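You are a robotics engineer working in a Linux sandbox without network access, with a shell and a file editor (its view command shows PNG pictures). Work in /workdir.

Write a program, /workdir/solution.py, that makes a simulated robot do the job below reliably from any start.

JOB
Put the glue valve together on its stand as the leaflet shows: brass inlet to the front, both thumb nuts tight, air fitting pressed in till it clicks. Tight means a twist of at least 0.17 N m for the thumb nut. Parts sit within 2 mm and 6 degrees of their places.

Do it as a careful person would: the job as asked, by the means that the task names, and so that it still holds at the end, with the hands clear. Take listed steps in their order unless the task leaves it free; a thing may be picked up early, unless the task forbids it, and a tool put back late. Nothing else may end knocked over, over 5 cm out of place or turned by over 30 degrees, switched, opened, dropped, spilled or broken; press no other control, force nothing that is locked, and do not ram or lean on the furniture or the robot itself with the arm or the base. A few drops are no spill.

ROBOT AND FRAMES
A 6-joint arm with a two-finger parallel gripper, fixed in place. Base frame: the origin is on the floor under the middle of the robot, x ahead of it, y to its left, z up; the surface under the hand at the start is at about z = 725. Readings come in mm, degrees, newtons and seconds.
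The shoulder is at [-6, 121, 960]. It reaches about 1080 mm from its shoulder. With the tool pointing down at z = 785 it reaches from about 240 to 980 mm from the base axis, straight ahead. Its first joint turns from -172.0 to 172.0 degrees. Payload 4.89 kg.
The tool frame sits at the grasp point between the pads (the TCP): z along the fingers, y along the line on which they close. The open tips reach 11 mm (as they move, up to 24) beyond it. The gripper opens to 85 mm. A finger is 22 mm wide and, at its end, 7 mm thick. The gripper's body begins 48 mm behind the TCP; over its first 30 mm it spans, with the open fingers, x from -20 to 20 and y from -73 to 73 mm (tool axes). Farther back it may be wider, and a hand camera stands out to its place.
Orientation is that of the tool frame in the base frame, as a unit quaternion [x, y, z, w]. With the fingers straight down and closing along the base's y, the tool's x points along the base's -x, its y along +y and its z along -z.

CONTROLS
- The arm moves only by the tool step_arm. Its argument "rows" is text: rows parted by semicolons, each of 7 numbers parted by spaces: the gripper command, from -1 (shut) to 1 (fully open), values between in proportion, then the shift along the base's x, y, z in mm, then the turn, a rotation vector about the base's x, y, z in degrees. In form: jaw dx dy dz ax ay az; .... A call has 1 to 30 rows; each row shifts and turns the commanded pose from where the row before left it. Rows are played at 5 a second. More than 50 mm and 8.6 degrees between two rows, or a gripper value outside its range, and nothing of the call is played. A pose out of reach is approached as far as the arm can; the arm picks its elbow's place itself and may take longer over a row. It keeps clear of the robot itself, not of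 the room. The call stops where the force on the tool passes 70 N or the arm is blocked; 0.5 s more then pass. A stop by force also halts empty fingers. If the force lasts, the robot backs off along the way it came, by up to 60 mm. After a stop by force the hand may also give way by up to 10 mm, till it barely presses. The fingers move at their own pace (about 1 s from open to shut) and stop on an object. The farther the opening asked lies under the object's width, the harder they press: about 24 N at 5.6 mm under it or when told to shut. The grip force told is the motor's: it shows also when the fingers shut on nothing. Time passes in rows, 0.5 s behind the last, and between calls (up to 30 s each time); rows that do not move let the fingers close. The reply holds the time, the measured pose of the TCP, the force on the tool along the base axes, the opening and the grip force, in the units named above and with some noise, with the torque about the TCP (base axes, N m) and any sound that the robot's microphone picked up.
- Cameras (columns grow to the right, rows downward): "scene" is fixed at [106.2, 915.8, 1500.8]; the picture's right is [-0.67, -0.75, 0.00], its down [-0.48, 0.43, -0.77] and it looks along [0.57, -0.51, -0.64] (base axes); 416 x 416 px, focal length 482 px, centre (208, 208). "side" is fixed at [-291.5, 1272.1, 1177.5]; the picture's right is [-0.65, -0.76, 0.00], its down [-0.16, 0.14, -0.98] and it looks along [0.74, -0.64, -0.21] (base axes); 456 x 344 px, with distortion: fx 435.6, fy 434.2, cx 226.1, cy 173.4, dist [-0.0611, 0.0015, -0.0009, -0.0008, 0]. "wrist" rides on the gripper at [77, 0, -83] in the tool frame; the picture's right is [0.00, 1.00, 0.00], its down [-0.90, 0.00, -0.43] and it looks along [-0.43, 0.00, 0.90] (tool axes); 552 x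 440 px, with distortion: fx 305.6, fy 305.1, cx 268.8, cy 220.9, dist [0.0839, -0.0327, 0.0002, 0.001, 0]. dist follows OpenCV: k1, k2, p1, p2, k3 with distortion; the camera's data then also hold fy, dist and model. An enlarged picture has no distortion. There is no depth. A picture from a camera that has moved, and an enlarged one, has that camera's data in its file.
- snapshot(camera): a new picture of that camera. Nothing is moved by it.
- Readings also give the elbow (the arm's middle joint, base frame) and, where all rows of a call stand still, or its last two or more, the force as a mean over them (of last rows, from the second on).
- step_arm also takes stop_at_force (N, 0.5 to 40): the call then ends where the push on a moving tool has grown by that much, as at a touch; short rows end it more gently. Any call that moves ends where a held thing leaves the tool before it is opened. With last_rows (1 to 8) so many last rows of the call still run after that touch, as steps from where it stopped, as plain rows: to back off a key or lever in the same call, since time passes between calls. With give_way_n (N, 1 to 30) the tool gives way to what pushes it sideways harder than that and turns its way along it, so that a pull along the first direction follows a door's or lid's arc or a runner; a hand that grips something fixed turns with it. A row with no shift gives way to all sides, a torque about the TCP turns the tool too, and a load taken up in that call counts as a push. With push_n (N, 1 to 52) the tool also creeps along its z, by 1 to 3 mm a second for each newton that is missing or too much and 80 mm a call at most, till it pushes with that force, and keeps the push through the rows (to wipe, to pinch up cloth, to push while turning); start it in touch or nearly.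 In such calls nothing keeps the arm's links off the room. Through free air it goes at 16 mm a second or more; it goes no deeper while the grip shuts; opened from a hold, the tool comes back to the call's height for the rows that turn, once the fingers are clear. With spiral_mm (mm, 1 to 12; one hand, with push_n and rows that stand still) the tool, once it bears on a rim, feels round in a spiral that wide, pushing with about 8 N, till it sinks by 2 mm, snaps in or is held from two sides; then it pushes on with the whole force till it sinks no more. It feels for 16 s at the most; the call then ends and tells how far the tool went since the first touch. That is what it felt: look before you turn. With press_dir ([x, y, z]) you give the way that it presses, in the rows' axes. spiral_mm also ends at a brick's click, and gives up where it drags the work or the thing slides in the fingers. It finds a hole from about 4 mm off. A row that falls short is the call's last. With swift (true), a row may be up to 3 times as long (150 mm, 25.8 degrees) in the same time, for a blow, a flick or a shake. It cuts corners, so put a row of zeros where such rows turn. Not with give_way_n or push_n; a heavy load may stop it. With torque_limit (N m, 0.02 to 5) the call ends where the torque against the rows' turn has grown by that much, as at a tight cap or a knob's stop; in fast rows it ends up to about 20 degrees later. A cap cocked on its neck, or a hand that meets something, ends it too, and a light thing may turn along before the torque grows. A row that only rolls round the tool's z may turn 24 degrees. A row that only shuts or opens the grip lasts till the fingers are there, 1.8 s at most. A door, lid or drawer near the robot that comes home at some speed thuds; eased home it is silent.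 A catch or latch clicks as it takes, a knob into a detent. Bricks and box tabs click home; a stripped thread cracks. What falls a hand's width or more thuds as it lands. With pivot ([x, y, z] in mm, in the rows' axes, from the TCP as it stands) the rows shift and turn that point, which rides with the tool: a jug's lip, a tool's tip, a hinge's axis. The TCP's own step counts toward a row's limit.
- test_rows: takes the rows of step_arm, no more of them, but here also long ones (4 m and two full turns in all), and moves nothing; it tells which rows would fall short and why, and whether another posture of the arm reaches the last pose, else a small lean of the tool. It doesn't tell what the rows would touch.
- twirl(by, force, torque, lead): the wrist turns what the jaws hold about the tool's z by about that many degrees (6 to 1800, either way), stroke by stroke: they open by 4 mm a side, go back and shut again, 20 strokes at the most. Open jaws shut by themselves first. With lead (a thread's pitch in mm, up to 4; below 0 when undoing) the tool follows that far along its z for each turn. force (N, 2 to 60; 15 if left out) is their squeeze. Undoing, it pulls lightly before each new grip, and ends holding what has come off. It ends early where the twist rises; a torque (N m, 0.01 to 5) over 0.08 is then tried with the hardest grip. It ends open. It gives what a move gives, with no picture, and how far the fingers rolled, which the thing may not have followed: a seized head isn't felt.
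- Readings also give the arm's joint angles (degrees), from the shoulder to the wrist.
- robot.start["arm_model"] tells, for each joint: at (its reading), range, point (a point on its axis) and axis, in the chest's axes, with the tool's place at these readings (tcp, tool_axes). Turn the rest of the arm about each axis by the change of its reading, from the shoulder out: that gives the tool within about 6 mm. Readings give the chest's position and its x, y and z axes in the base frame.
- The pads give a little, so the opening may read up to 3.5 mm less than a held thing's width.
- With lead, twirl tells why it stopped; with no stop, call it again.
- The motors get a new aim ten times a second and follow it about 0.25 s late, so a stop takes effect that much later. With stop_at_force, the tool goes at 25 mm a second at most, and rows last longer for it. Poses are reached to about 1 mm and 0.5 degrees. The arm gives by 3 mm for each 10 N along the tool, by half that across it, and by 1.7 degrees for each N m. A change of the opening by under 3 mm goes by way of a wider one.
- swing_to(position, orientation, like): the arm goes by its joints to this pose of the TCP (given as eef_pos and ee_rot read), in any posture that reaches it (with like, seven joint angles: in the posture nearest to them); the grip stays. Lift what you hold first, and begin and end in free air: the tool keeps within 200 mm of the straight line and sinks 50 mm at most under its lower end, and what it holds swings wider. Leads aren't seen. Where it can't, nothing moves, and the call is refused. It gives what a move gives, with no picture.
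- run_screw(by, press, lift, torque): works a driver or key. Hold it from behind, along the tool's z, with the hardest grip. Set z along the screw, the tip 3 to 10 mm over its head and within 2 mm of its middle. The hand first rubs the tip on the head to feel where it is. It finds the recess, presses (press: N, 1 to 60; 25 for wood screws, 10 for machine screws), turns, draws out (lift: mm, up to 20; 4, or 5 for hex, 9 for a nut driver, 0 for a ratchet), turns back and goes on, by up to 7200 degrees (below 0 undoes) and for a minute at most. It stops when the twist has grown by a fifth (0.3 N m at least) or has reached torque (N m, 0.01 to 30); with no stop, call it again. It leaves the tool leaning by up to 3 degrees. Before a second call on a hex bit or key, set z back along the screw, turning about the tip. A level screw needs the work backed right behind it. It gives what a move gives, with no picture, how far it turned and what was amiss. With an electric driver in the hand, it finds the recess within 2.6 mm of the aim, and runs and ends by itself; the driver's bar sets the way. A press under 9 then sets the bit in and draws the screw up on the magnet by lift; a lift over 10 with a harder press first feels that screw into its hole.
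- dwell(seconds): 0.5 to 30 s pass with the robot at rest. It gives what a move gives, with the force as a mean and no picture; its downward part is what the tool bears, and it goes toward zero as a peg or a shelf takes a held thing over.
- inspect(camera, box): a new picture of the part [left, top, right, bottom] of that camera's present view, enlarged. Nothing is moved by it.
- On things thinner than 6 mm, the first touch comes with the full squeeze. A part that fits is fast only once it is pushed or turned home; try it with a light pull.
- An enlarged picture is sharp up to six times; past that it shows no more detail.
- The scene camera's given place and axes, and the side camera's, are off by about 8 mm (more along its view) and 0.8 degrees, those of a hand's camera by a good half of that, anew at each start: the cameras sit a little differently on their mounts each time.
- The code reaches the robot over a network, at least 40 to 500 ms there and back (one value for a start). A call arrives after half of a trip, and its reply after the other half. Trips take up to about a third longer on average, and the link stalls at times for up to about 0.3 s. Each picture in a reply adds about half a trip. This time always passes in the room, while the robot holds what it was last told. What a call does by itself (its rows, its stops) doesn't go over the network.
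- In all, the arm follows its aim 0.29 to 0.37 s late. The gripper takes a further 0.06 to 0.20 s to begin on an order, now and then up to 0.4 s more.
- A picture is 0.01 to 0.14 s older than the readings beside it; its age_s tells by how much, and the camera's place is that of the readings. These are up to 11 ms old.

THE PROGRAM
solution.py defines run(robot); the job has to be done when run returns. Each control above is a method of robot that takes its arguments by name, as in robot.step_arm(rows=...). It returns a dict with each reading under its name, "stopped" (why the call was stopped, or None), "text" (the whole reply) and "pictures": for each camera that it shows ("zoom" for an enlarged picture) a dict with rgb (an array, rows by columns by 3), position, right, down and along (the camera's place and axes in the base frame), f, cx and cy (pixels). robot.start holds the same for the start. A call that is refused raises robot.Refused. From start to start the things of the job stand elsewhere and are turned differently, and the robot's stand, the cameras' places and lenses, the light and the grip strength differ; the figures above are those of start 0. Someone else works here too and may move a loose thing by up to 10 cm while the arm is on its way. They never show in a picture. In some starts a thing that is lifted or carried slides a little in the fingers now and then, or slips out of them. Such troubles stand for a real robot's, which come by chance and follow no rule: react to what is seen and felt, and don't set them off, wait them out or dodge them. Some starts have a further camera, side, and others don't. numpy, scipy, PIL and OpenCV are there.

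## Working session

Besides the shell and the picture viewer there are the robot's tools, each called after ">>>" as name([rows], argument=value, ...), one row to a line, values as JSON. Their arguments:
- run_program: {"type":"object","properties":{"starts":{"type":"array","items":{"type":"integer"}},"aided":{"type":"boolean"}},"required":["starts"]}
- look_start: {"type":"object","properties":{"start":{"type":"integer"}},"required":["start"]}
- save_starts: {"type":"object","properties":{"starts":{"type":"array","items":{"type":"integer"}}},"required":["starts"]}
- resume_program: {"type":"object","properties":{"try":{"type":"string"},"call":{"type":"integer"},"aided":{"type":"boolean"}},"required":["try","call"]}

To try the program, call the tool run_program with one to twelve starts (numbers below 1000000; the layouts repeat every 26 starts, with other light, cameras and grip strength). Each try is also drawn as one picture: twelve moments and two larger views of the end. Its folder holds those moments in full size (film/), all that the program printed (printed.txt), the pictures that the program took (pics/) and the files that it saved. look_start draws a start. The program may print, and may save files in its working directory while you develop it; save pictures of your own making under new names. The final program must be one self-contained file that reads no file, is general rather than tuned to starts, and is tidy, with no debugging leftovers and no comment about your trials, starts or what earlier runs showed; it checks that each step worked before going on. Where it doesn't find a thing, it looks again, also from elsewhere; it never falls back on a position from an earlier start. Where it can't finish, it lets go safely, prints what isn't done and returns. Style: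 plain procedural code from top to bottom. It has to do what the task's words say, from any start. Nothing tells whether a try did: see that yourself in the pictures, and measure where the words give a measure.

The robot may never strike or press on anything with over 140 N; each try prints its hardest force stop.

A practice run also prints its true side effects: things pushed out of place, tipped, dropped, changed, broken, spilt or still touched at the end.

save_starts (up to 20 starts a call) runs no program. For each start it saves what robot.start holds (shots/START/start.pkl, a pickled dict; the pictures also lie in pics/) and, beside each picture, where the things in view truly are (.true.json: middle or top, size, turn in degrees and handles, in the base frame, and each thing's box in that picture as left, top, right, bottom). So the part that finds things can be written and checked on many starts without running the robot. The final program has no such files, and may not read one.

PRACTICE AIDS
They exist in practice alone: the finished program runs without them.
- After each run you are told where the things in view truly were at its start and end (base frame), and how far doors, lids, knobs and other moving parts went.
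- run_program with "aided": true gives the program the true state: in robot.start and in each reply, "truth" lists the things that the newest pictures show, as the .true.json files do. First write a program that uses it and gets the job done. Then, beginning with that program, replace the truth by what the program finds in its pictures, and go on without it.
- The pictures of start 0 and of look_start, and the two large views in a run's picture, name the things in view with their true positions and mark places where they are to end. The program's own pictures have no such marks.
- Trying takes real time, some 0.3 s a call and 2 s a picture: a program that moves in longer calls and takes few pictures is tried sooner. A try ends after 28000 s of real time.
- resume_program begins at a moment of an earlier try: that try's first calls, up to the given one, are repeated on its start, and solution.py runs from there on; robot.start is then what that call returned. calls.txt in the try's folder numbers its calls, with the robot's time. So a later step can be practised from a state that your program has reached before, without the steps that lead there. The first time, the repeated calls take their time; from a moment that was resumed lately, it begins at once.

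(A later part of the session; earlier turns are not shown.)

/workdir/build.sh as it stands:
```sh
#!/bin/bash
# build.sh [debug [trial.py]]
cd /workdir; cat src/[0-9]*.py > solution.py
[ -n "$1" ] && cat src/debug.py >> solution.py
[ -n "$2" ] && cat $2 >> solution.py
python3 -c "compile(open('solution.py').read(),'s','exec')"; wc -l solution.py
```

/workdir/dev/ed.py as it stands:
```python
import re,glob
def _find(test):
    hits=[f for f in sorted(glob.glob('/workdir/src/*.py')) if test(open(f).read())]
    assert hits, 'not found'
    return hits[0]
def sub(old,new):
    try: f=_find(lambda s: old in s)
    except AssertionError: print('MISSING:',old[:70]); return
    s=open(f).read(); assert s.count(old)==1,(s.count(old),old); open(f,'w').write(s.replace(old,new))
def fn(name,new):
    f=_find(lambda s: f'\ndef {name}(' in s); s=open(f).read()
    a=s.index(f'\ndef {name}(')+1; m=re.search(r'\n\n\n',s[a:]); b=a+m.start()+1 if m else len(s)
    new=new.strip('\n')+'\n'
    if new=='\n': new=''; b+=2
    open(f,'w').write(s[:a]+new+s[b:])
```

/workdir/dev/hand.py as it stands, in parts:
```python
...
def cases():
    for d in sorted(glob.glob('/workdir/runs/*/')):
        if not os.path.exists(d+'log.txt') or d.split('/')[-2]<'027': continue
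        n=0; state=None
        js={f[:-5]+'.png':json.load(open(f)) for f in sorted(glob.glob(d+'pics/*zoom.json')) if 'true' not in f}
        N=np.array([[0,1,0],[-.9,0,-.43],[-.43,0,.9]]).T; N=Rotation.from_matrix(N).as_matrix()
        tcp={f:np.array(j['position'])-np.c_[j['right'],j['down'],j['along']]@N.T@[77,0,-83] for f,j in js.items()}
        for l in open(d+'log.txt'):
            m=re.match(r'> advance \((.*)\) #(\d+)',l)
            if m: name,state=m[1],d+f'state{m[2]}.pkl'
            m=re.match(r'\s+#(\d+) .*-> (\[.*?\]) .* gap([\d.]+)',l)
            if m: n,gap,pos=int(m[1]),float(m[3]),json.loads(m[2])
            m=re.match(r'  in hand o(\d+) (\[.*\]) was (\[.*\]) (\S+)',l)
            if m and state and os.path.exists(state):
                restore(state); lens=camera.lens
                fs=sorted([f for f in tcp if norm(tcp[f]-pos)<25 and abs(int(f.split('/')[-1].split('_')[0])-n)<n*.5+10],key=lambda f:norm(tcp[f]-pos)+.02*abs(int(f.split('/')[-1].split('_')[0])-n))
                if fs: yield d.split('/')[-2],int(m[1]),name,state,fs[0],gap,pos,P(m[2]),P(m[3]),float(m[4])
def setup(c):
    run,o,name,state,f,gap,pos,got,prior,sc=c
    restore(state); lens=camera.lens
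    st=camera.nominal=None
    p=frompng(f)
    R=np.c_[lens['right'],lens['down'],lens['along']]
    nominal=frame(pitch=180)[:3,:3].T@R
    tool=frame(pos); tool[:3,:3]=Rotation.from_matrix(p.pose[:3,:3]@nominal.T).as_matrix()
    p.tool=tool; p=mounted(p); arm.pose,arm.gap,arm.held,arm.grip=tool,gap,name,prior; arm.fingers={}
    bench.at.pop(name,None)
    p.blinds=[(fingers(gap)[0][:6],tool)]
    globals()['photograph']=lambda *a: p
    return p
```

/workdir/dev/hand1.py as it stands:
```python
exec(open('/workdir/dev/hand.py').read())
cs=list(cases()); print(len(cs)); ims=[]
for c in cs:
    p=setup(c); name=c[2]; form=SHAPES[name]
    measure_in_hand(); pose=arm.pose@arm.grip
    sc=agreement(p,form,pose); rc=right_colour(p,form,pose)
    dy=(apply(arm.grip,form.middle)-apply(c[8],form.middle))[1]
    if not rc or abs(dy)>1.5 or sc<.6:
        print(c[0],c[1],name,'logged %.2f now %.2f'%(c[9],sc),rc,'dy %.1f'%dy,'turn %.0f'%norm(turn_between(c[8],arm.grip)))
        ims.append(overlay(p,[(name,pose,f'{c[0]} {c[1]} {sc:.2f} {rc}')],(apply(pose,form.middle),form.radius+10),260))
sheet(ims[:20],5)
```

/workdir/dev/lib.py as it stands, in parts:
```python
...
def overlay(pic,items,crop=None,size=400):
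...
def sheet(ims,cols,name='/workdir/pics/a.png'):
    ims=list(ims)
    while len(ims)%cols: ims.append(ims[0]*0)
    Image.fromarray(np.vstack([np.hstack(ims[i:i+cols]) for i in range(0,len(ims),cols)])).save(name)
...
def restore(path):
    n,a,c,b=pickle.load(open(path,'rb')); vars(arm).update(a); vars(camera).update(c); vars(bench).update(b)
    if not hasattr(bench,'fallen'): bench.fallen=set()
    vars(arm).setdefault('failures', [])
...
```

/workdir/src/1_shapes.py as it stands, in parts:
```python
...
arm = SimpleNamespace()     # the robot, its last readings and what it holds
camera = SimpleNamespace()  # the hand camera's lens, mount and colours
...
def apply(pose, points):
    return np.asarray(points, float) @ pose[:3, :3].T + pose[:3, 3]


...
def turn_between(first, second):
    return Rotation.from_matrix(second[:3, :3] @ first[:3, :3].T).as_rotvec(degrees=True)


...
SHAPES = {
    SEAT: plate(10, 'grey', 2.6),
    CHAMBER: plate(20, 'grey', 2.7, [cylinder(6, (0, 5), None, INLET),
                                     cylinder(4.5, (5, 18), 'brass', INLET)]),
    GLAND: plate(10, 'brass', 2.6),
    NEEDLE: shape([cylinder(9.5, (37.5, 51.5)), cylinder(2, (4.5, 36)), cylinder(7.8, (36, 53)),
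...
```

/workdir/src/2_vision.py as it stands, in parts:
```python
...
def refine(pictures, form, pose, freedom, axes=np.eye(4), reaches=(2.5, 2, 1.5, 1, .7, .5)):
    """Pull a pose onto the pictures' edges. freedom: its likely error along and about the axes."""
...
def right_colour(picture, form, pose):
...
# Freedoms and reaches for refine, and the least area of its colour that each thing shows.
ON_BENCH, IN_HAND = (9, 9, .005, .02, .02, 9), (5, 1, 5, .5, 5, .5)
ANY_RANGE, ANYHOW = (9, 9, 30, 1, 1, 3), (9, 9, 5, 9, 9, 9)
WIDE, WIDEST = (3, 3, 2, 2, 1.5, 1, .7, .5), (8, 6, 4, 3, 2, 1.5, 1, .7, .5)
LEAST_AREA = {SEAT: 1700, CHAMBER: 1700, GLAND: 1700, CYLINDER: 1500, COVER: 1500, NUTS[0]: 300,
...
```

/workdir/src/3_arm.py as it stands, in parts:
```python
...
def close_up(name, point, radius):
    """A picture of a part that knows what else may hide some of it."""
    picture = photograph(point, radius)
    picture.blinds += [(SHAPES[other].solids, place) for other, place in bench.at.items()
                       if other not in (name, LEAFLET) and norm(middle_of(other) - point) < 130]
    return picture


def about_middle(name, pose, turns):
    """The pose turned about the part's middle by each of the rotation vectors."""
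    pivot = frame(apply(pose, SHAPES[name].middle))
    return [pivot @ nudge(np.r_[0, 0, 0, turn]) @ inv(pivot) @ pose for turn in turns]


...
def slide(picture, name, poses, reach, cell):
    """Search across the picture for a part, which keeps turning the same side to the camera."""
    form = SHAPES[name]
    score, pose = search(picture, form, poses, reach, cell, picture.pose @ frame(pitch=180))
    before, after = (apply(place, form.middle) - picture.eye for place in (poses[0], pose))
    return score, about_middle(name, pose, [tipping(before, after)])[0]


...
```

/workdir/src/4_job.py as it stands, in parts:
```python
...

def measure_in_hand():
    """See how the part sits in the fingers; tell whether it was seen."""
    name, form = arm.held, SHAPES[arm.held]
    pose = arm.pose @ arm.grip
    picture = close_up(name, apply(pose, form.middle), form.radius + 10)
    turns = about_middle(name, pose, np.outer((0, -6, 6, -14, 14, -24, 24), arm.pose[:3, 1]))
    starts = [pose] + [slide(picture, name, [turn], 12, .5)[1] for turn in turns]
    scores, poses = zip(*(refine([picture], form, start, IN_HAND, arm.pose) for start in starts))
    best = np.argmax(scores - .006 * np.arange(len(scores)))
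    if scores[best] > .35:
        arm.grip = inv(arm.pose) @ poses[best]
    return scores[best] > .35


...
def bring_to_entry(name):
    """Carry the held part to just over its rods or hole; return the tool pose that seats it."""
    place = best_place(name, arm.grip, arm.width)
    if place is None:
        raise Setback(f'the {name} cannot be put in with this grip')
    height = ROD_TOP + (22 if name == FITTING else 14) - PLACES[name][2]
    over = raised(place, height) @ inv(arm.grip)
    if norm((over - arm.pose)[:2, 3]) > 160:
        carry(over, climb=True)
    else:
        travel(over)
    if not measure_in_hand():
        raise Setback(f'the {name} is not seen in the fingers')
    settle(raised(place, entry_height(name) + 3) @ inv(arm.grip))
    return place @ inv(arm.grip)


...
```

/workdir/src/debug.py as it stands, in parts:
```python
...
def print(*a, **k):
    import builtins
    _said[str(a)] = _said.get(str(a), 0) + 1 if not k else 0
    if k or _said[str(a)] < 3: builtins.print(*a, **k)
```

```bash
cd /workdir && python3 - <<'EOF'
import re
s=open('dev/hand.py').read()
a=s.index("        js={"); b=s.index("        for l in open(d+'log.txt')")
s=s[:a]+"""        calls=[int(l.split()[0]) for l in open(d+'calls.txt') if 'inspect' in l]
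        pics=sorted(glob.glob(d+'pics/*zoom.png'),key=lambda f:int(f.split('/')[-1].split('_')[0]))
        if len(calls)!=len(pics) or 'calib' not in open(d+'log.txt').read(): continue
        pic=dict(zip(calls,pics))
"""+s[b:]
a=s.index("restore(state); lens=camera.lens\n                fs="); b=s.index("                if fs:")
s=s[:a]+"fs=[pic[n+1]] if n+1 in pic else []\n"+s[b:]
open('dev/hand.py','w').write(s)
EOF
time python3 dev/hand1.py
```

```text
334
027_start11 12 glue chamber logged 0.87 now 0.87 False dy -0.2 turn 0
027_start11 19 gland plate logged 0.20 now 0.20 True dy 0.0 turn 0
027_start12 26 piston needle logged 0.59 now 0.58 True dy 0.1 turn 0
027_start14 12 glue chamber logged 0.87 now 0.87 False dy 0.7 turn 0
027_start14 68 air fitting logged 0.57 now 0.56 True dy 1.7 turn 1
027_start15 17 seat plate logged 0.91 now 0.91 True dy 1.6 turn 0
027_start19 12 glue chamber logged 0.78 now 0.78 False dy -0.5 turn 1
027_start19 32 piston needle logged 0.25 now 0.25 True dy 0.0 turn 0
027_start9 19 gland plate logged 0.88 now 0.88 True dy -1.6 turn 0
027_start9 26 piston needle logged 0.67 now 0.67 True dy -1.8 turn 1
028_start16 10 seat plate logged 0.89 now 0.89 True dy 1.7 turn 0
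028_start20 46 piston needle logged 0.60 now 0.60 True dy -0.2 turn 1
028_start21 60 piston needle logged 0.64 now 0.67 True dy -1.7 turn 1
028_start21 147 second thumb nut logged 0.42 now 0.41 False dy 0.1 turn 0
034_start23 17 glue chamber logged 0.93 now 0.93 False dy -0.2 turn 0
034_start23 76 air fitting logged 0.43 now 0.44 True dy 0.6 turn 1
034_start23 84 air fitting logged 0.56 now 0.55 True dy -0.7 turn 3
034_start24 37 first thumb nut logged 0.74 now 0.73 True dy -1.7 turn 0
034_start24 48 first thumb nut logged 0.83 now 0.83 False dy 0.3 turn 1
034_start24 52 first thumb nut logged 0.81 now 0.81 True dy 1.9 turn 0
034_start24 64 air fitting logged 0.78 now 0.78 True dy 3.1 turn 2
035_start25 8 glue chamber logged 0.85 now 0.86 False dy 0.5 turn 1
037_start30 8 glue chamber logged 0.81 now 0.81 False dy -0.6 turn 0
037_start34 23 piston needle logged 0.57 now 0.58 True dy 0.3 turn 1
037_start39 8 glue chamber logged 0.85 now 0.85 False dy 0.5 turn 1
037_start39 22 piston needle logged 0.66 now 0.66 True dy -1.5 turn 0
038_start100 27 piston needle logged 0.19 now 0.19 True dy 0.0 turn 0
038_start100 31 piston needle logged 0.59 now 0.59 True dy -1.6 turn 2
038_start101 8 glue chamber logged 0.92 now 0.92 False dy -0.6 turn 0
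038_start101 37 first thumb nut logged 0.86 now 0.86 True dy -1.8 turn 0
038_start101 46 second thumb nut logged 0.82 now 0.82 True dy -2.4 turn 0
038_start102 16 glue chamber logged 0.91 now 0.91 True dy 1.9 turn 0
038_start103 8 glue chamber logged 0.89 now 0.89 False dy 1.2 turn 0
038_start103 22 piston needle logged 0.59 now 0.60 True dy -0.4 turn 0
038_start103 36 cylinder cover logged 0.75 now 0.75 True dy 1.9 turn 1
038_start104 3 seat plate logged 0.84 now 0.84 True dy -1.6 turn 0
038_start104 8 glue chamber logged 0.80 now 0.80 False dy -1.5 turn 0
038_start108 8 glue chamber logged 0.80 now 0.80 False dy 0.3 turn 1
038_start108 25 gland plate logged 0.52 now 0.55 True dy 1.4 turn 3
038_start108 34 piston needle logged 0.59 now 0.59 True dy 0.1 turn 1
038_start110 18 piston needle logged 0.59 now 0.60 True dy -0.3 turn 2
038_start110 33 first thumb nut logged 0.80 now 0.80 True dy 2.4 turn 0
038_start111 13 glue chamber logged 0.71 now 0.71 False dy 0.1 turn 1
038_start111 39 air cylinder logged 0.90 now 0.90 True dy 1.8 turn 0
042_start16904 8 glue chamber logged 0.78 now 0.78 False dy -0.0 turn 1
042_start16904 17 gland plate logged 0.77 now 0.77 True dy 4.3 turn 13
042_start16904 18 gland plate logged 0.90 now 0.91 True dy -2.7 turn 5
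042_start16904 31 piston needle logged 0.59 now 0.59 True dy 0.2 turn 2
043_start16904 8 glue chamber logged 0.76 now 0.76 False dy 0.0 turn 0
043_start16904 17 gland plate logged 0.75 now 0.78 True dy -5.2 turn 8
043_start16904 18 gland plate logged 0.87 now 0.87 True dy 4.8 turn 6
043_start16904 31 piston needle logged 0.53 now 0.55 True dy -0.2 turn 1
054_start3072 8 glue chamber logged 0.79 now 0.79 False dy -0.1 turn 0
054_start3072 17 gland plate logged 0.56 now 0.57 False dy -4.5 turn 11
054_start3072 18 gland plate logged 0.75 now 0.50 True dy 4.5 turn 4
054_start3072 19 gland plate logged 0.94 now 0.94 True dy 5.1 turn 5
real	2m7.189s
user	2m0.535s
sys	0m5.996s
```

View /workdir/pics/a.png

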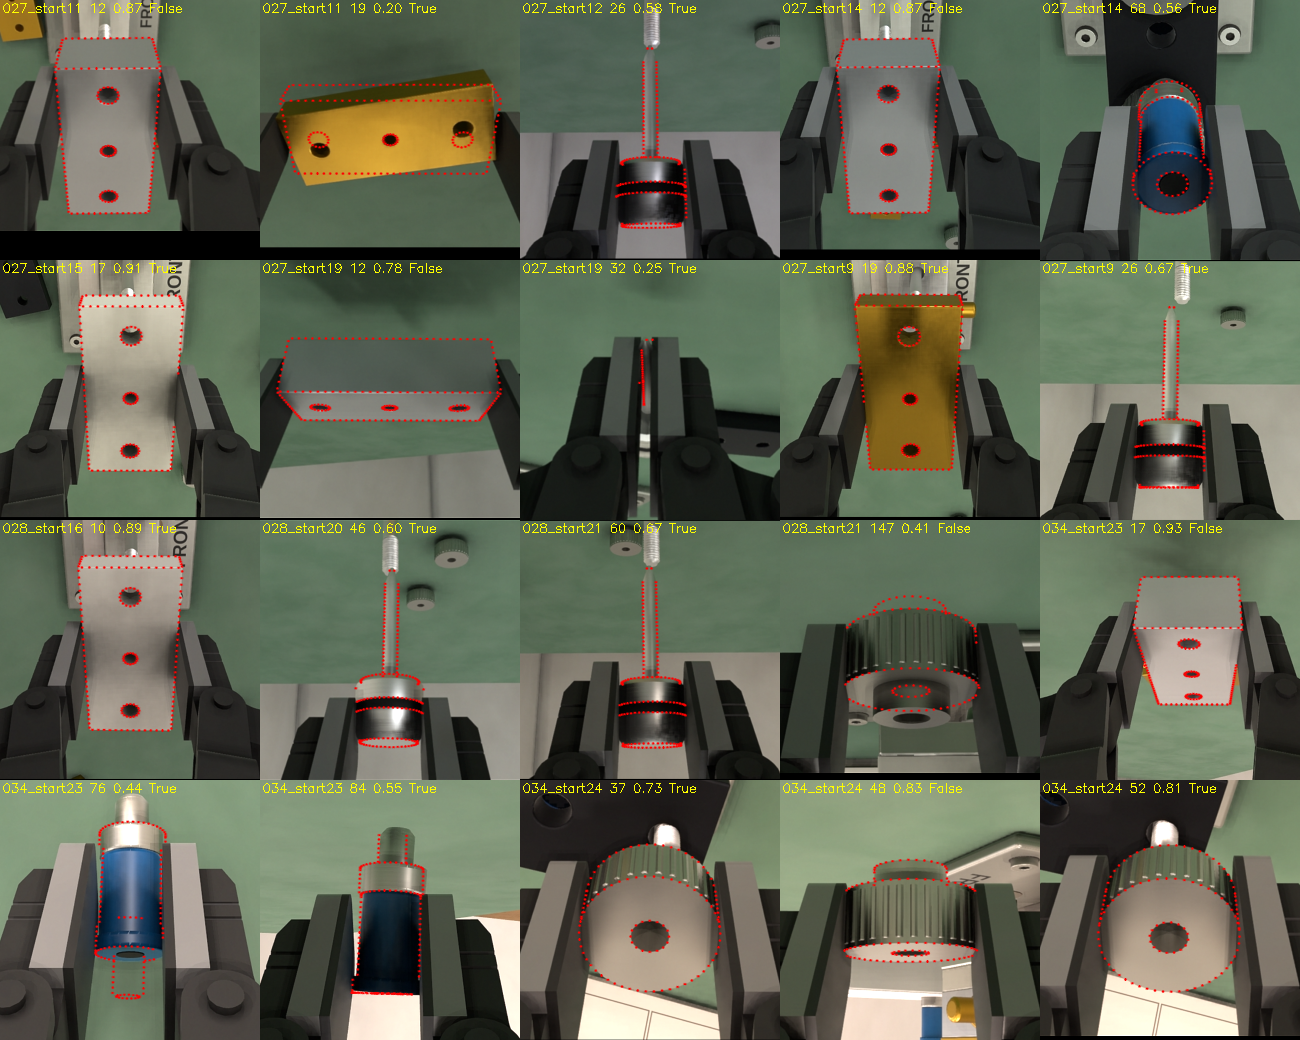

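```bash
cd /workdir && cat > dev/hand2.py <<'EOF'
exec(open('/workdir/dev/hand.py').read())
cs=list(cases()); print(len(cs)); ims=[]
for c in cs:
    p=setup(c); name=c[2]; form=SHAPES[name]
    pose = arm.pose @ arm.grip
    picture = close_up(name, apply(pose, form.middle), form.radius + 10)
    turns = about_middle(name, pose, np.outer((0, -6, 6, -14, 14, -24, 24), arm.pose[:3, 1]))
    starts = [pose] + [slide(picture, name, [turn], 12, .5)[1] for turn in turns]
    scores, poses = zip(*(refine([picture], form, start, IN_HAND, arm.pose) for start in starts))
    old = np.argmax(scores - .006 * np.arange(len(scores)))
    rc=np.array([right_colour(picture,form,q) for q in poses])
    new = np.argmax(scores + .3*rc - .006 * np.arange(len(scores)))
    if new!=old or ('16904' in c[0] or '3072' in c[0]) and c[1] in (17,18):
        print(c[0],c[1],name,np.round(scores,2),rc*1,old,new)
        for k in (old,new): ims.append(overlay(p,[(name,poses[k],f'{c[0]} {c[1]} {scores[k]:.2f} {rc[k]}')],(apply(pose,form.middle),form.radius+10),300))
sheet(ims[:24],4)
EOF
time python3 dev/hand2.py
```

```text
334
028_start21 147 second thumb nut [0.41 0.41 0.3  0.16 0.3  0.23 0.1  0.15] [0 0 0 1 0 0 1 0] 0 3
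042_start16904 17 gland plate [0.61 0.63 0.35 0.53 0.32 0.49 0.27 0.77] [1 1 1 1 1 1 1 1] 7 7
042_start16904 18 gland plate [0.78 0.91 0.9  0.78 0.6  0.34 0.45 0.29] [0 1 1 0 1 0 1 1] 1 1
043_start16904 17 gland plate [0.61 0.63 0.36 0.78 0.34 0.53 0.28 0.77] [1 1 1 1 1 1 1 1] 3 3
043_start16904 18 gland plate [0.37 0.87 0.55 0.72 0.35 0.38 0.34 0.33] [0 1 1 0 1 0 0 1] 1 1
054_start3072 17 gland plate [0.44 0.34 0.31 0.32 0.3  0.57 0.3  0.36] [1 1 1 1 1 0 1 0] 5 0
054_start3072 18 gland plate [0.07 0.16 0.46 0.42 0.5  0.36 0.35 0.32] [0 0 1 0 1 0 0 1] 4 4
real	1m54.309s
user	1m49.590s
sys	0m4.844s
```

View /workdir/pics/a.png

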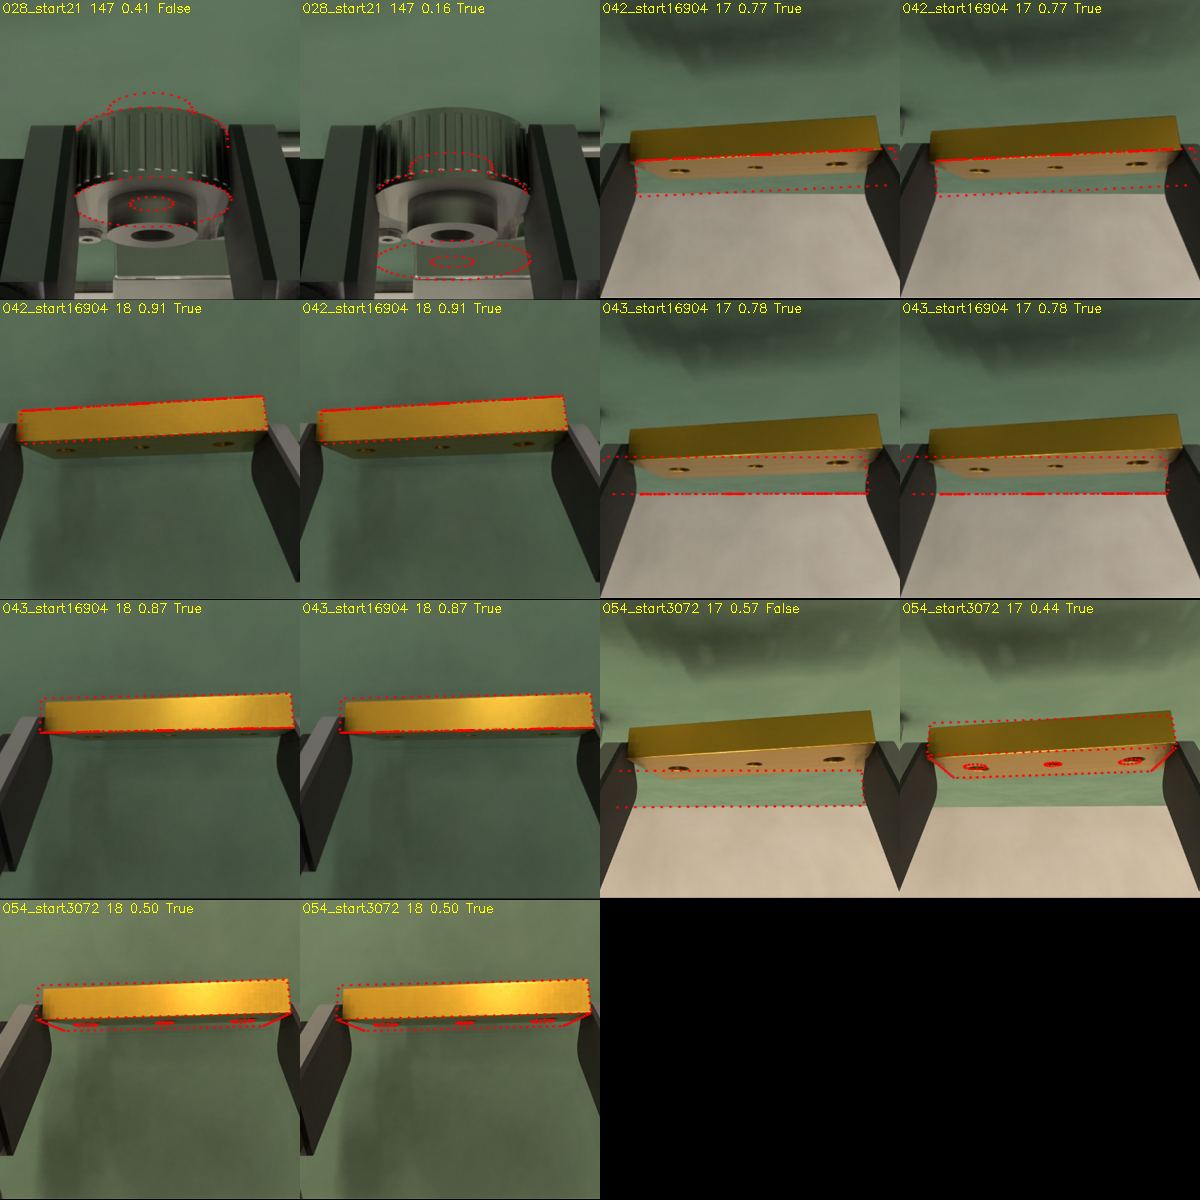

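```bash
cd /workdir && sed -i "s/            m=re.match(r'\\\\s+#(\\\\d+)/            if l.startswith('> '): globals()['phase']=l.split()[1]\n&/" dev/hand.py && sed -i "s/float(m\[4\])$/float(m[4]),phase/; s/got,prior,sc=c/got,prior,sc,_=c/" dev/hand.py && cat > dev/hand3.py <<'EOF'
exec(open('/workdir/dev/hand.py').read())
cs=[c for c in cases() if c[-1]=='lay_down']; print(len(cs)); ims=[]
for c in cs:
    p=setup(c); name=c[2]; form=SHAPES[name]
    pose = arm.pose @ arm.grip
    picture = close_up(name, apply(pose, form.middle), form.radius + 10)
    turns = about_middle(name, pose, np.outer((0, -6, 6, -14, 14, -24, 24), arm.pose[:3, 1]))
    starts = [pose] + [slide(picture, name, [turn], 12, .5)[1] for turn in turns]
    res=[]
    for fr in (IN_HAND,(5,1,5,5,5,5)):
        scores, poses = zip(*(refine([picture], form, start, fr, arm.pose) for start in starts))
        k = np.argmax(scores - .006 * np.arange(len(scores))); res.append((scores[k],poses[k]))
    d=[(inv(arm.pose)[:3,:3]@turn_between(pose,q)).round(0) for s,q in res]
    e=[(inv(arm.pose)[:3,:3]@(apply(q,form.middle)-apply(pose,form.middle))).round(0) for s,q in res]
    print(c[0],c[1],name[:7],'%.2f %.2f'%(res[0][0],res[1][0]),*d,*e)
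    if norm(d[0]-d[1])>2.5:
        for s,q in res: ims.append(overlay(p,[(name,q,f'{c[0]} {c[1]} {s:.2f}')],(apply(pose,form.middle),form.radius+10),220))
sheet(ims[:30],6)
EOF
time python3 dev/hand3.py | sed 's/  */ /g'
```

```text
69
027_start11 19 gland p 0.19 0.25 [ 0. -1. 0.] [-2. 1. -5.] [ 0. -0. -0.] [-3. 0. -1.]
027_start11 67 second 0.79 0.80 [-1. -0. 0.] [-1. -0. 0.] [-0. -1. -1.] [-0. -1. -1.]
027_start14 26 piston 0.70 0.70 [-0. 0. 0.] [-0. 0. 0.] [ 0. 0. -1.] [ 0. 0. -1.]
027_start15 50 piston 0.75 0.75 [ 0. -1. -1.] [ 0. -1. -1.] [ 1. 1. -2.] [ 1. 1. -2.]
027_start15 70 cylinde 0.92 0.92 [ 0. -1. -0.] [ 0. -1. -0.] [ 0. -0. -0.] [ 0. -0. -0.]
027_start19 12 glue ch 0.78 0.78 [ 0. -1. -0.] [ 0. -1. -0.] [-0. -0. -0.] [-0. -0. -0.]
027_start19 32 piston 0.34 0.35 [-0. 4. -0.] [ 0. 14. 0.] [1. 2. 0.] [-0. 2. -0.]
027_start9 40 cylinde 0.85 0.85 [0. 1. 0.] [0. 1. 0.] [ 0. 0. -1.] [ 0. 0. -1.]
028_start20 60 air cyl 0.92 0.92 [-0. -1. -0.] [-0. -1. -0.] [ 0. -1. -2.] [ 0. -1. -2.]
028_start20 83 cylinde 0.78 0.79 [-0. -1. 0.] [-0. -1. 0.] [-1. -0. -0.] [-1. -0. -0.]
028_start21 29 gland p 0.94 0.94 [-0. -0. 0.] [-0. -0. 0.] [ 1. -1. -1.] [ 1. -1. -1.]
028_start21 42 gland p 0.73 0.73 [ 0. -8. 0.] [ 0. -8. 1.] [-2. -0. 2.] [-2. -0. 2.]
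028_start21 74 air cyl 0.90 0.90 [-0. -1. 0.] [-0. -1. 0.] [ 0. 0. -1.] [ 0. 0. -1.]
028_start21 92 cylinde 0.77 0.75 [-0. 2. 0.] [-0. 0. -0.] [ 0. -0. -0.] [ 0. -0. -0.]
028_start21 117 first t 0.83 0.83 [-0. -0. 0.] [-0. -0. 0.] [ 0. -0. -1.] [ 0. -0. -1.]
028_start21 147 second 0.41 0.42 [-0. -0. 0.] [-1. -1. 0.] [ 0. 0. -2.] [ 0. 0. -2.]
028_start21 161 second 0.70 0.70 [-0. 0. 0.] [-0. 0. 0.] [ 1. -0. -2.] [ 0. -0. -2.]
028_start21 167 second 0.78 0.78 [-0. -0. 0.] [1. 0. 2.] [ 1. 1. -1.] [ 0. 1. -1.]
034_start23 17 glue ch 0.93 0.93 [ 0. -0. -0.] [ 0. -0. -0.] [-0. -0. 0.] [-0. -0. 0.]
034_start23 60 second 0.89 0.88 [-0. -0. 0.] [-1. -0. 0.] [ 0. -0. -1.] [ 0. -0. -1.]
034_start23 76 air fit 0.44 0.45 [-1. 0. 0.] [-1. 0. 1.] [-3. 1. 3.] [-2. 1. 2.]
034_start23 84 air fit 0.55 0.68 [-1. -2. 1.] [-3. -2. 3.] [-0. -1. 1.] [ 0. -0. 0.]
034_start24 44 first t 0.83 0.83 [-0. 0. 0.] [-0. 0. 0.] [ 1. -0. -1.] [ 1. -0. -1.]
034_start24 48 first t 0.83 0.83 [ 0. -0. -0.] [ 1. -0. -1.] [ 1. 0. -0.] [ 1. 0. -0.]
035_start25 18 piston 0.79 0.78 [-0. 0. -0.] [-0. 0. 0.] [ 0. 1. -0.] [ 0. 1. -0.]
035_start25 39 cylinde 0.86 0.87 [-3. 0. 2.] [-3. 0. 2.] [1. 0. 1.] [1. 0. 1.]
037_start30 8 glue ch 0.81 0.81 [ 0. -0. -0.] [ 0. -0. -0.] [-0. -1. -1.] [-0. -1. -1.]
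037_start30 26 gland p 0.66 0.83 [ 2. 0. -2.] [-4. 1. -7.] [-1. 0. 2.] [-1. 1. 2.]
037_start30 38 piston 0.72 0.72 [ 0. 0. -0.] [ 0. 0. -0.] [ 0. 0. -1.] [ 0. 0. -1.]
037_start34 19 piston 0.69 0.69 [0. 0. 0.] [ 0. 0. -0.] [ 0. -0. -1.] [-0. -0. -1.]
037_start39 8 glue ch 0.85 0.85 [-0. -1. -0.] [-0. -1. -0.] [-0. 1. -1.] [-0. 1. -1.]
038_start100 8 glue ch 0.77 0.77 [-0. -1. -0.] [-0. -1. -1.] [-0. 1. -1.] [-0. 1. -1.]
038_start100 27 piston 0.19 0.21 [-0. -1. -0.] [-0. 1. -2.] [-0. 0. -0.] [ 0. 0. -1.]
038_start101 8 glue ch 0.92 0.92 [-0. -0. -0.] [ 0. -0. -0.] [-1. -1. -0.] [-1. -1. -0.]
038_start101 42 second 0.79 0.80 [ 0. -0. -0.] [ 0. -0. -0.] [ 0. 1. -1.] [ 0. 1. -1.]
038_start102 3 seat pl 0.96 0.96 [0. 1. 0.] [0. 1. 0.] [-0. -1. -1.] [-0. -1. -1.]
038_start102 12 glue ch 0.91 0.91 [ 0. -0. -0.] [ 0. -0. -0.] [-0. 1. -1.] [-0. 1. -1.]
038_start102 16 glue ch 0.91 0.91 [-0. -0. -0.] [-0. -0. -0.] [ 0. 2. -1.] [ 0. 2. -1.]
038_start102 20 glue ch 0.90 0.90 [-0. -0. 1.] [-0. -0. 1.] [ 0. -1. -1.] [ 0. -1. -1.]
038_start103 18 piston 0.79 0.79 [ 0. -0. 0.] [ 0. -0. 0.] [-0. 0. -1.] [-0. 0. -0.]
038_start103 32 cylinde 0.81 0.81 [-0. -1. 0.] [-0. -1. 0.] [ 0. 0. -0.] [ 0. 0. -0.]
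038_start104 8 glue ch 0.80 0.80 [-0. -0. 0.] [-0. -0. 0.] [-0. -2. -1.] [-0. -2. -1.]
038_start104 22 piston 0.72 0.73 [-0. -1. 0.] [ 0. -0. 0.] [-0. -1. 0.] [-0. -1. 0.]
038_start105 22 gland p 0.90 0.90 [-0. 1. 0.] [-0. 1. 0.] [ 2. -0. 4.] [ 2. -0. 4.]
038_start105 31 piston 0.77 0.77 [0. 0. 0.] [0. 0. 0.] [-0. -0. 0.] [-0. -0. 0.]
038_start106 13 gland p 0.90 0.90 [-0. 1. 0.] [-0. 1. -0.] [ 0. -0. -1.] [ 0. -0. -1.]
038_start107 13 gland p 0.92 0.92 [ 0. 0. -0.] [ 0. 0. -0.] [ 0. 0. -1.] [ 0. 0. -1.]
038_start107 22 piston 0.78 0.79 [-0. 1. -1.] [-0. 0. -1.] [ 0. -1. -1.] [ 0. -1. -1.]
038_start108 8 glue ch 0.80 0.80 [-0. -1. -0.] [-0. -1. -0.] [ 0. 0. -1.] [ 0. 0. -1.]
038_start108 12 glue ch 0.90 0.90 [ 0. -0. -0.] [ 0. -0. -0.] [ 0. 1. -1.] [ 0. 1. -1.]
038_start108 16 glue ch 0.89 0.89 [ 0. -0. 1.] [ 0. -0. 1.] [ 0. -1. -1.] [ 0. -1. -1.]
038_start108 25 gland p 0.55 0.85 [ 1. -0. -3.] [-5. 0. -8.] [-1. 1. 1.] [-1. 1. 2.]
038_start109 39 first t 0.75 0.76 [-1. -0. 0.] [-1. -0. 0.] [-0. -0. -1.] [-0. -0. -1.]
038_start109 48 second 0.81 0.81 [-0. -0. 0.] [-0. -0. 0.] [ 0. 0. -1.] [ 0. 0. -1.]
038_start111 13 glue ch 0.71 0.72 [ 1. -0. 0.] [ 1. -0. 0.] [-6. 0. 5.] [-6. 0. 5.]
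038_start111 27 piston 0.74 0.75 [-0. 1. -0.] [-0. 1. -0.] [-0. 0. -0.] [-0. 0. -0.]
042_start16904 8 glue ch 0.78 0.78 [ 0. -1. -0.] [-0. -1. -0.] [ 0. -0. -1.] [ 0. -0. -1.]
042_start16904 17 gland p 0.77 0.82 [ 1. 13. -3.] [-6. 0. -7.] [-5. 4. -4.] [-1. 2. 1.]
042_start16904 18 gland p 0.91 0.91 [ 1. 5. -0.] [-5. 5. -4.] [ 5. -3. 11.] [ 4. -1. 13.]
042_start16904 22 gland p 0.92 0.92 [-0. -1. -0.] [-0. -1. -0.] [-0. 0. -1.] [-0. 0. -1.]
043_start16904 8 glue ch 0.76 0.76 [ 0. -0. -0.] [-0. -0. -0.] [ 0. 0. -1.] [ 0. 0. -1.]
043_start16904 17 gland p 0.78 0.83 [2. 7. 1.] [-6. 0. -8.] [-6. -5. -7.] [-0. 2. -0.]
043_start16904 18 gland p 0.87 0.86 [-1. 5. -2.] [ 1. 5. -0.] [8. 5. 8.] [8. 5. 8.]
043_start16904 22 gland p 0.87 0.87 [ 0. 0. -0.] [ 0. 0. -0.] [0. 0. 0.] [0. 0. 0.]
054_start3072 8 glue ch 0.79 0.79 [ 0. -0. -0.] [ 0. -0. -0.] [ 0. -0. -1.] [ 0. -0. -1.]
054_start3072 17 gland p 0.57 0.85 [ 2. 10. 1.] [-4. 0. -7.] [-10. -5. -7.] [-1. 1. 1.]
054_start3072 18 gland p 0.50 0.76 [-0. -3. -2.] [ 1. 5. -1.] [11. 4. 8.] [ 5. -0. 3.]
054_start3072 19 gland p 0.94 0.88 [-1. 5. -1.] [3. 5. 1.] [ 6. 5. 11.] [7. 4. 8.]
054_start3072 23 gland p 0.86 0.86 [-0. -0. -0.] [-1. -0. -0.] [ 0. -0. -1.] [ 0. -0. -1.]
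real	0m35.858s
user	0m34.152s
sys	0m1.864s
```

View /workdir/pics/a.png

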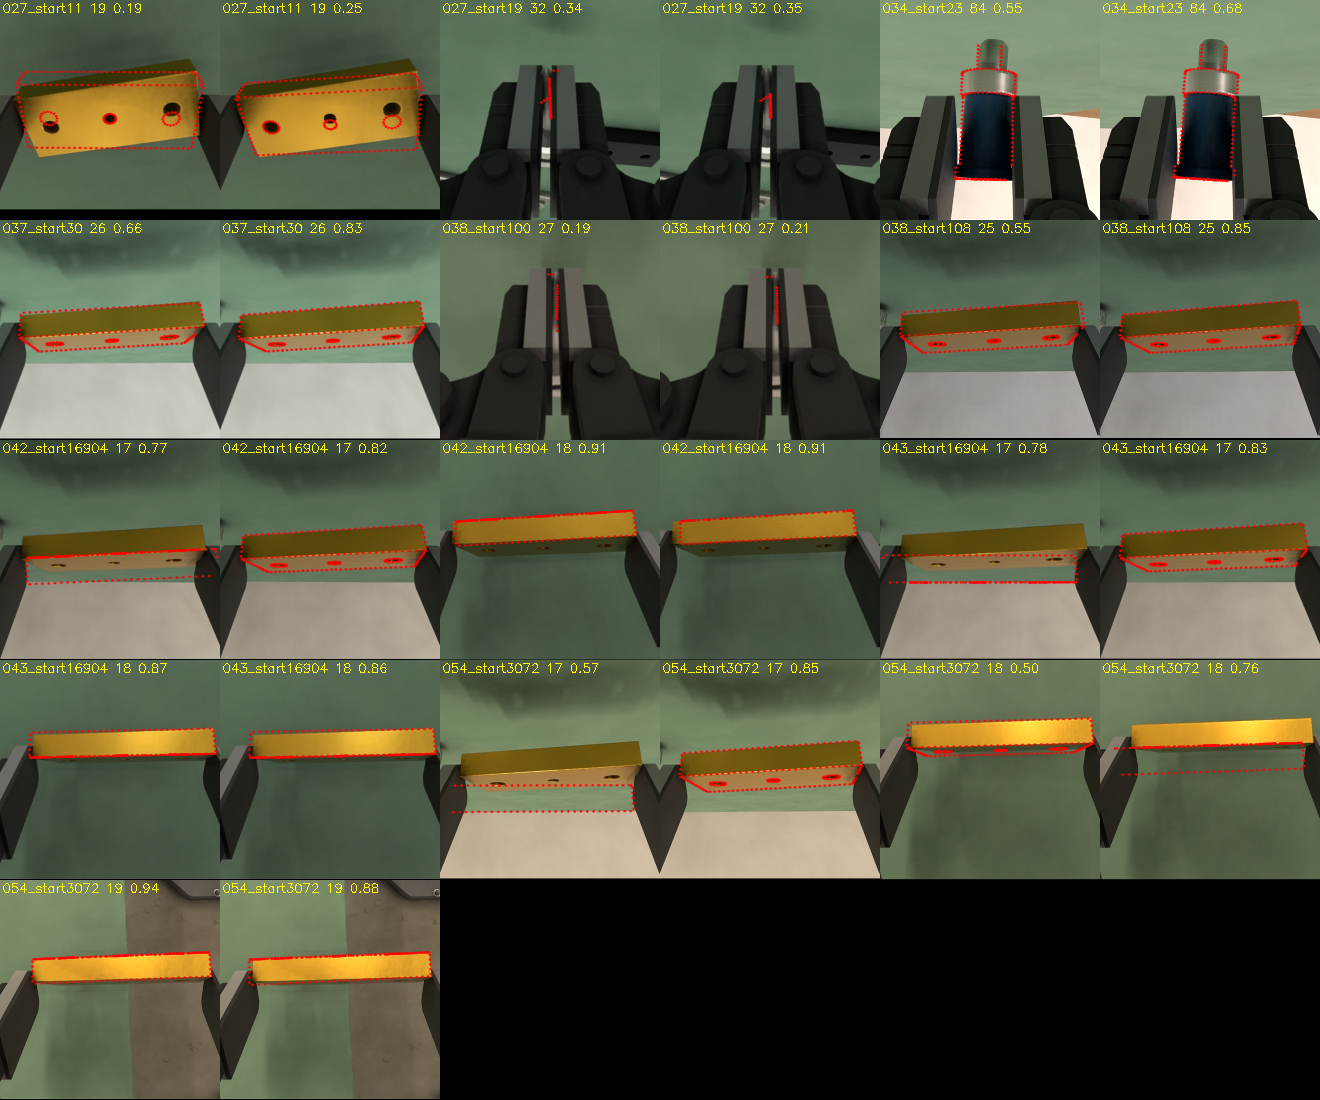

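```bash
cd /workdir && python3 - <<'EOF'
exec(open('dev/ed.py').read())
sub('''ON_BENCH, IN_HAND = (9, 9, .005, .02, .02, 9), (5, 1, 5, .5, 5, .5)
ANY_RANGE, ANYHOW = (9, 9, 30, 1, 1, 3), (9, 9, 5, 9, 9, 9)
''','''ON_BENCH, ANY_RANGE, ANYHOW = (9, 9, .005, .02, .02, 9), (9, 9, 30, 1, 1, 3), (9, 9, 5, 9, 9, 9)
HELD_SQUARE, HELD_ASKEW = (5, 1, 5, .5, 5, .5), (5, 1, 5, 5, 5, 5)
''')
sub("def measure_in_hand():","def measure_in_hand(freedom):")
sub("start, IN_HAND, arm.pose)","start, freedom, arm.pose)")
sub("    measure_in_hand()\n","    measure_in_hand(HELD_ASKEW)\n")
sub("if not measure_in_hand():","if not measure_in_hand(HELD_SQUARE):")
EOF
./build.sh debug
```

```text
1699 solution.py
```

>>> run_program(starts=[3072,16904,3007], aided=true)

```text
start 3072: the program ran to its end; ended at 1137 s after 451 calls; force stops 0; side effects: none; picture: runs/055_start3072/film.png
truly, at the start (base frame, mm): seat plate middle [592.0, 549.0, 730.0], turned 119.0 degrees; glue chamber middle [751.0, 674.0, 735.0], turned 81.0 degrees; gland plate middle [727.0, 806.0, 730.0], turned 0.0 degrees; air cylinder middle [762.0, 110.0, 736.0], turned 170.0 degrees; cylinder cover middle [609.0, 431.0, 730.0], turned -44.0 degrees; piston needle middle [832.0, 251.0, 734.0], turned 45.0 degrees; thumb nut middle [625.0, 676.0, 733.0], turned 21.0 degrees; thumb nut middle [730.0, 543.0, 733.0], turned -36.0 degrees; air fitting middle [810.0, 300.0, 774.0], turned 0.0 degrees
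truly, at the end (base frame, mm): seat plate middle [771.0, 441.0, 766.0], turned 90.0 degrees; glue chamber middle [761.0, 439.0, 781.0], turned -90.0 degrees; gland plate middle [770.0, 440.0, 796.0], turned 90.0 degrees; air cylinder middle [770.0, 441.0, 812.0], turned -90.0 degrees; cylinder cover middle [769.0, 441.0, 828.0], turned 90.0 degrees; piston needle middle [770.0, 440.0, 791.0], turned 169.0 degrees; thumb nut middle [770.0, 466.0, 841.0], turned -29.0 degrees; thumb nut middle [770.0, 414.0, 841.0], turned -133.0 degrees; air fitting middle [769.0, 441.0, 842.0], turned 75.0 degrees; leaflet middle [959.0, 566.0, 858.0], turned -80.0 degrees
The valve is put together.

start 16904: the program ran to its end; ended at 1166 s after 448 calls; force stops 0; side effects: none; picture: runs/055_start16904/film.png
truly, at the start (base frame, mm): seat plate middle [592.0, 549.0, 730.0], turned 119.0 degrees; glue chamber middle [751.0, 674.0, 735.0], turned 81.0 degrees; gland plate middle [727.0, 806.0, 730.0], turned 0.0 degrees; air cylinder middle [762.0, 110.0, 736.0], turned 170.0 degrees; cylinder cover middle [609.0, 431.0, 730.0], turned -44.0 degrees; piston needle middle [832.0, 251.0, 734.0], turned 45.0 degrees; thumb nut middle [625.0, 676.0, 733.0], turned 21.0 degrees; thumb nut middle [730.0, 543.0, 733.0], turned -36.0 degrees; air fitting middle [810.0, 300.0, 774.0], turned 0.0 degrees
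truly, at the end (base frame, mm): seat plate middle [771.0, 440.0, 766.0], turned 90.0 degrees; glue chamber middle [761.0, 439.0, 781.0], turned -90.0 degrees; gland plate middle [770.0, 440.0, 796.0], turned 90.0 degrees; air cylinder middle [770.0, 441.0, 812.0], turned -90.0 degrees; cylinder cover middle [771.0, 441.0, 828.0], turned 90.0 degrees; piston needle middle [770.0, 440.0, 791.0], turned 169.0 degrees; thumb nut middle [770.0, 414.0, 841.0], turned -35.0 degrees; thumb nut middle [770.0, 466.0, 841.0], turned -118.0 degrees; air fitting middle [771.0, 441.0, 842.0], turned 76.0 degrees; leaflet middle [959.0, 566.0, 858.0], turned -80.0 degrees
The valve is put together.

start 3007: the program ran to its end; ended at 1106 s after 489 calls; force stops 0; side effects: none; picture: runs/055_start3007/film.png
truly, at the start (base frame, mm): seat plate middle [658.0, 322.0, 730.0], turned -85.0 degrees; glue chamber middle [918.0, 376.0, 735.0], turned 137.0 degrees; gland plate middle [666.0, 499.0, 730.0], turned 41.0 degrees; air cylinder middle [921.0, 186.0, 736.0], turned 50.0 degrees; cylinder cover middle [708.0, 155.0, 730.0], turned 167.0 degrees; piston needle middle [816.0, 468.0, 751.0], turned 158.0 degrees; thumb nut middle [893.0, 618.0, 733.0], turned 177.0 degrees; thumb nut middle [679.0, 580.0, 733.0], turned 122.0 degrees; air fitting middle [860.0, 250.0, 774.0], turned 0.0 degrees
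truly, at the end (base frame, mm): seat plate middle [820.0, 390.0, 766.0], turned -90.0 degrees; glue chamber middle [810.0, 390.0, 781.0], turned -90.0 degrees; gland plate middle [819.0, 390.0, 796.0], turned 90.0 degrees; air cylinder middle [820.0, 390.0, 812.0], turned 90.0 degrees; cylinder cover middle [820.0, 390.0, 828.0], turned -90.0 degrees; piston needle middle [820.0, 390.0, 791.0], turned -124.0 degrees; thumb nut middle [820.0, 364.0, 841.0], turned 132.0 degrees; thumb nut middle [820.0, 416.0, 841.0], turned 69.0 degrees; air fitting middle [820.0, 390.0, 842.0], turned 75.0 degrees; leaflet middle [1091.0, 403.0, 858.0], turned -89.0 degrees
Setback: the fingers met something on their way to the air cylinder.
The valve is put together.
```

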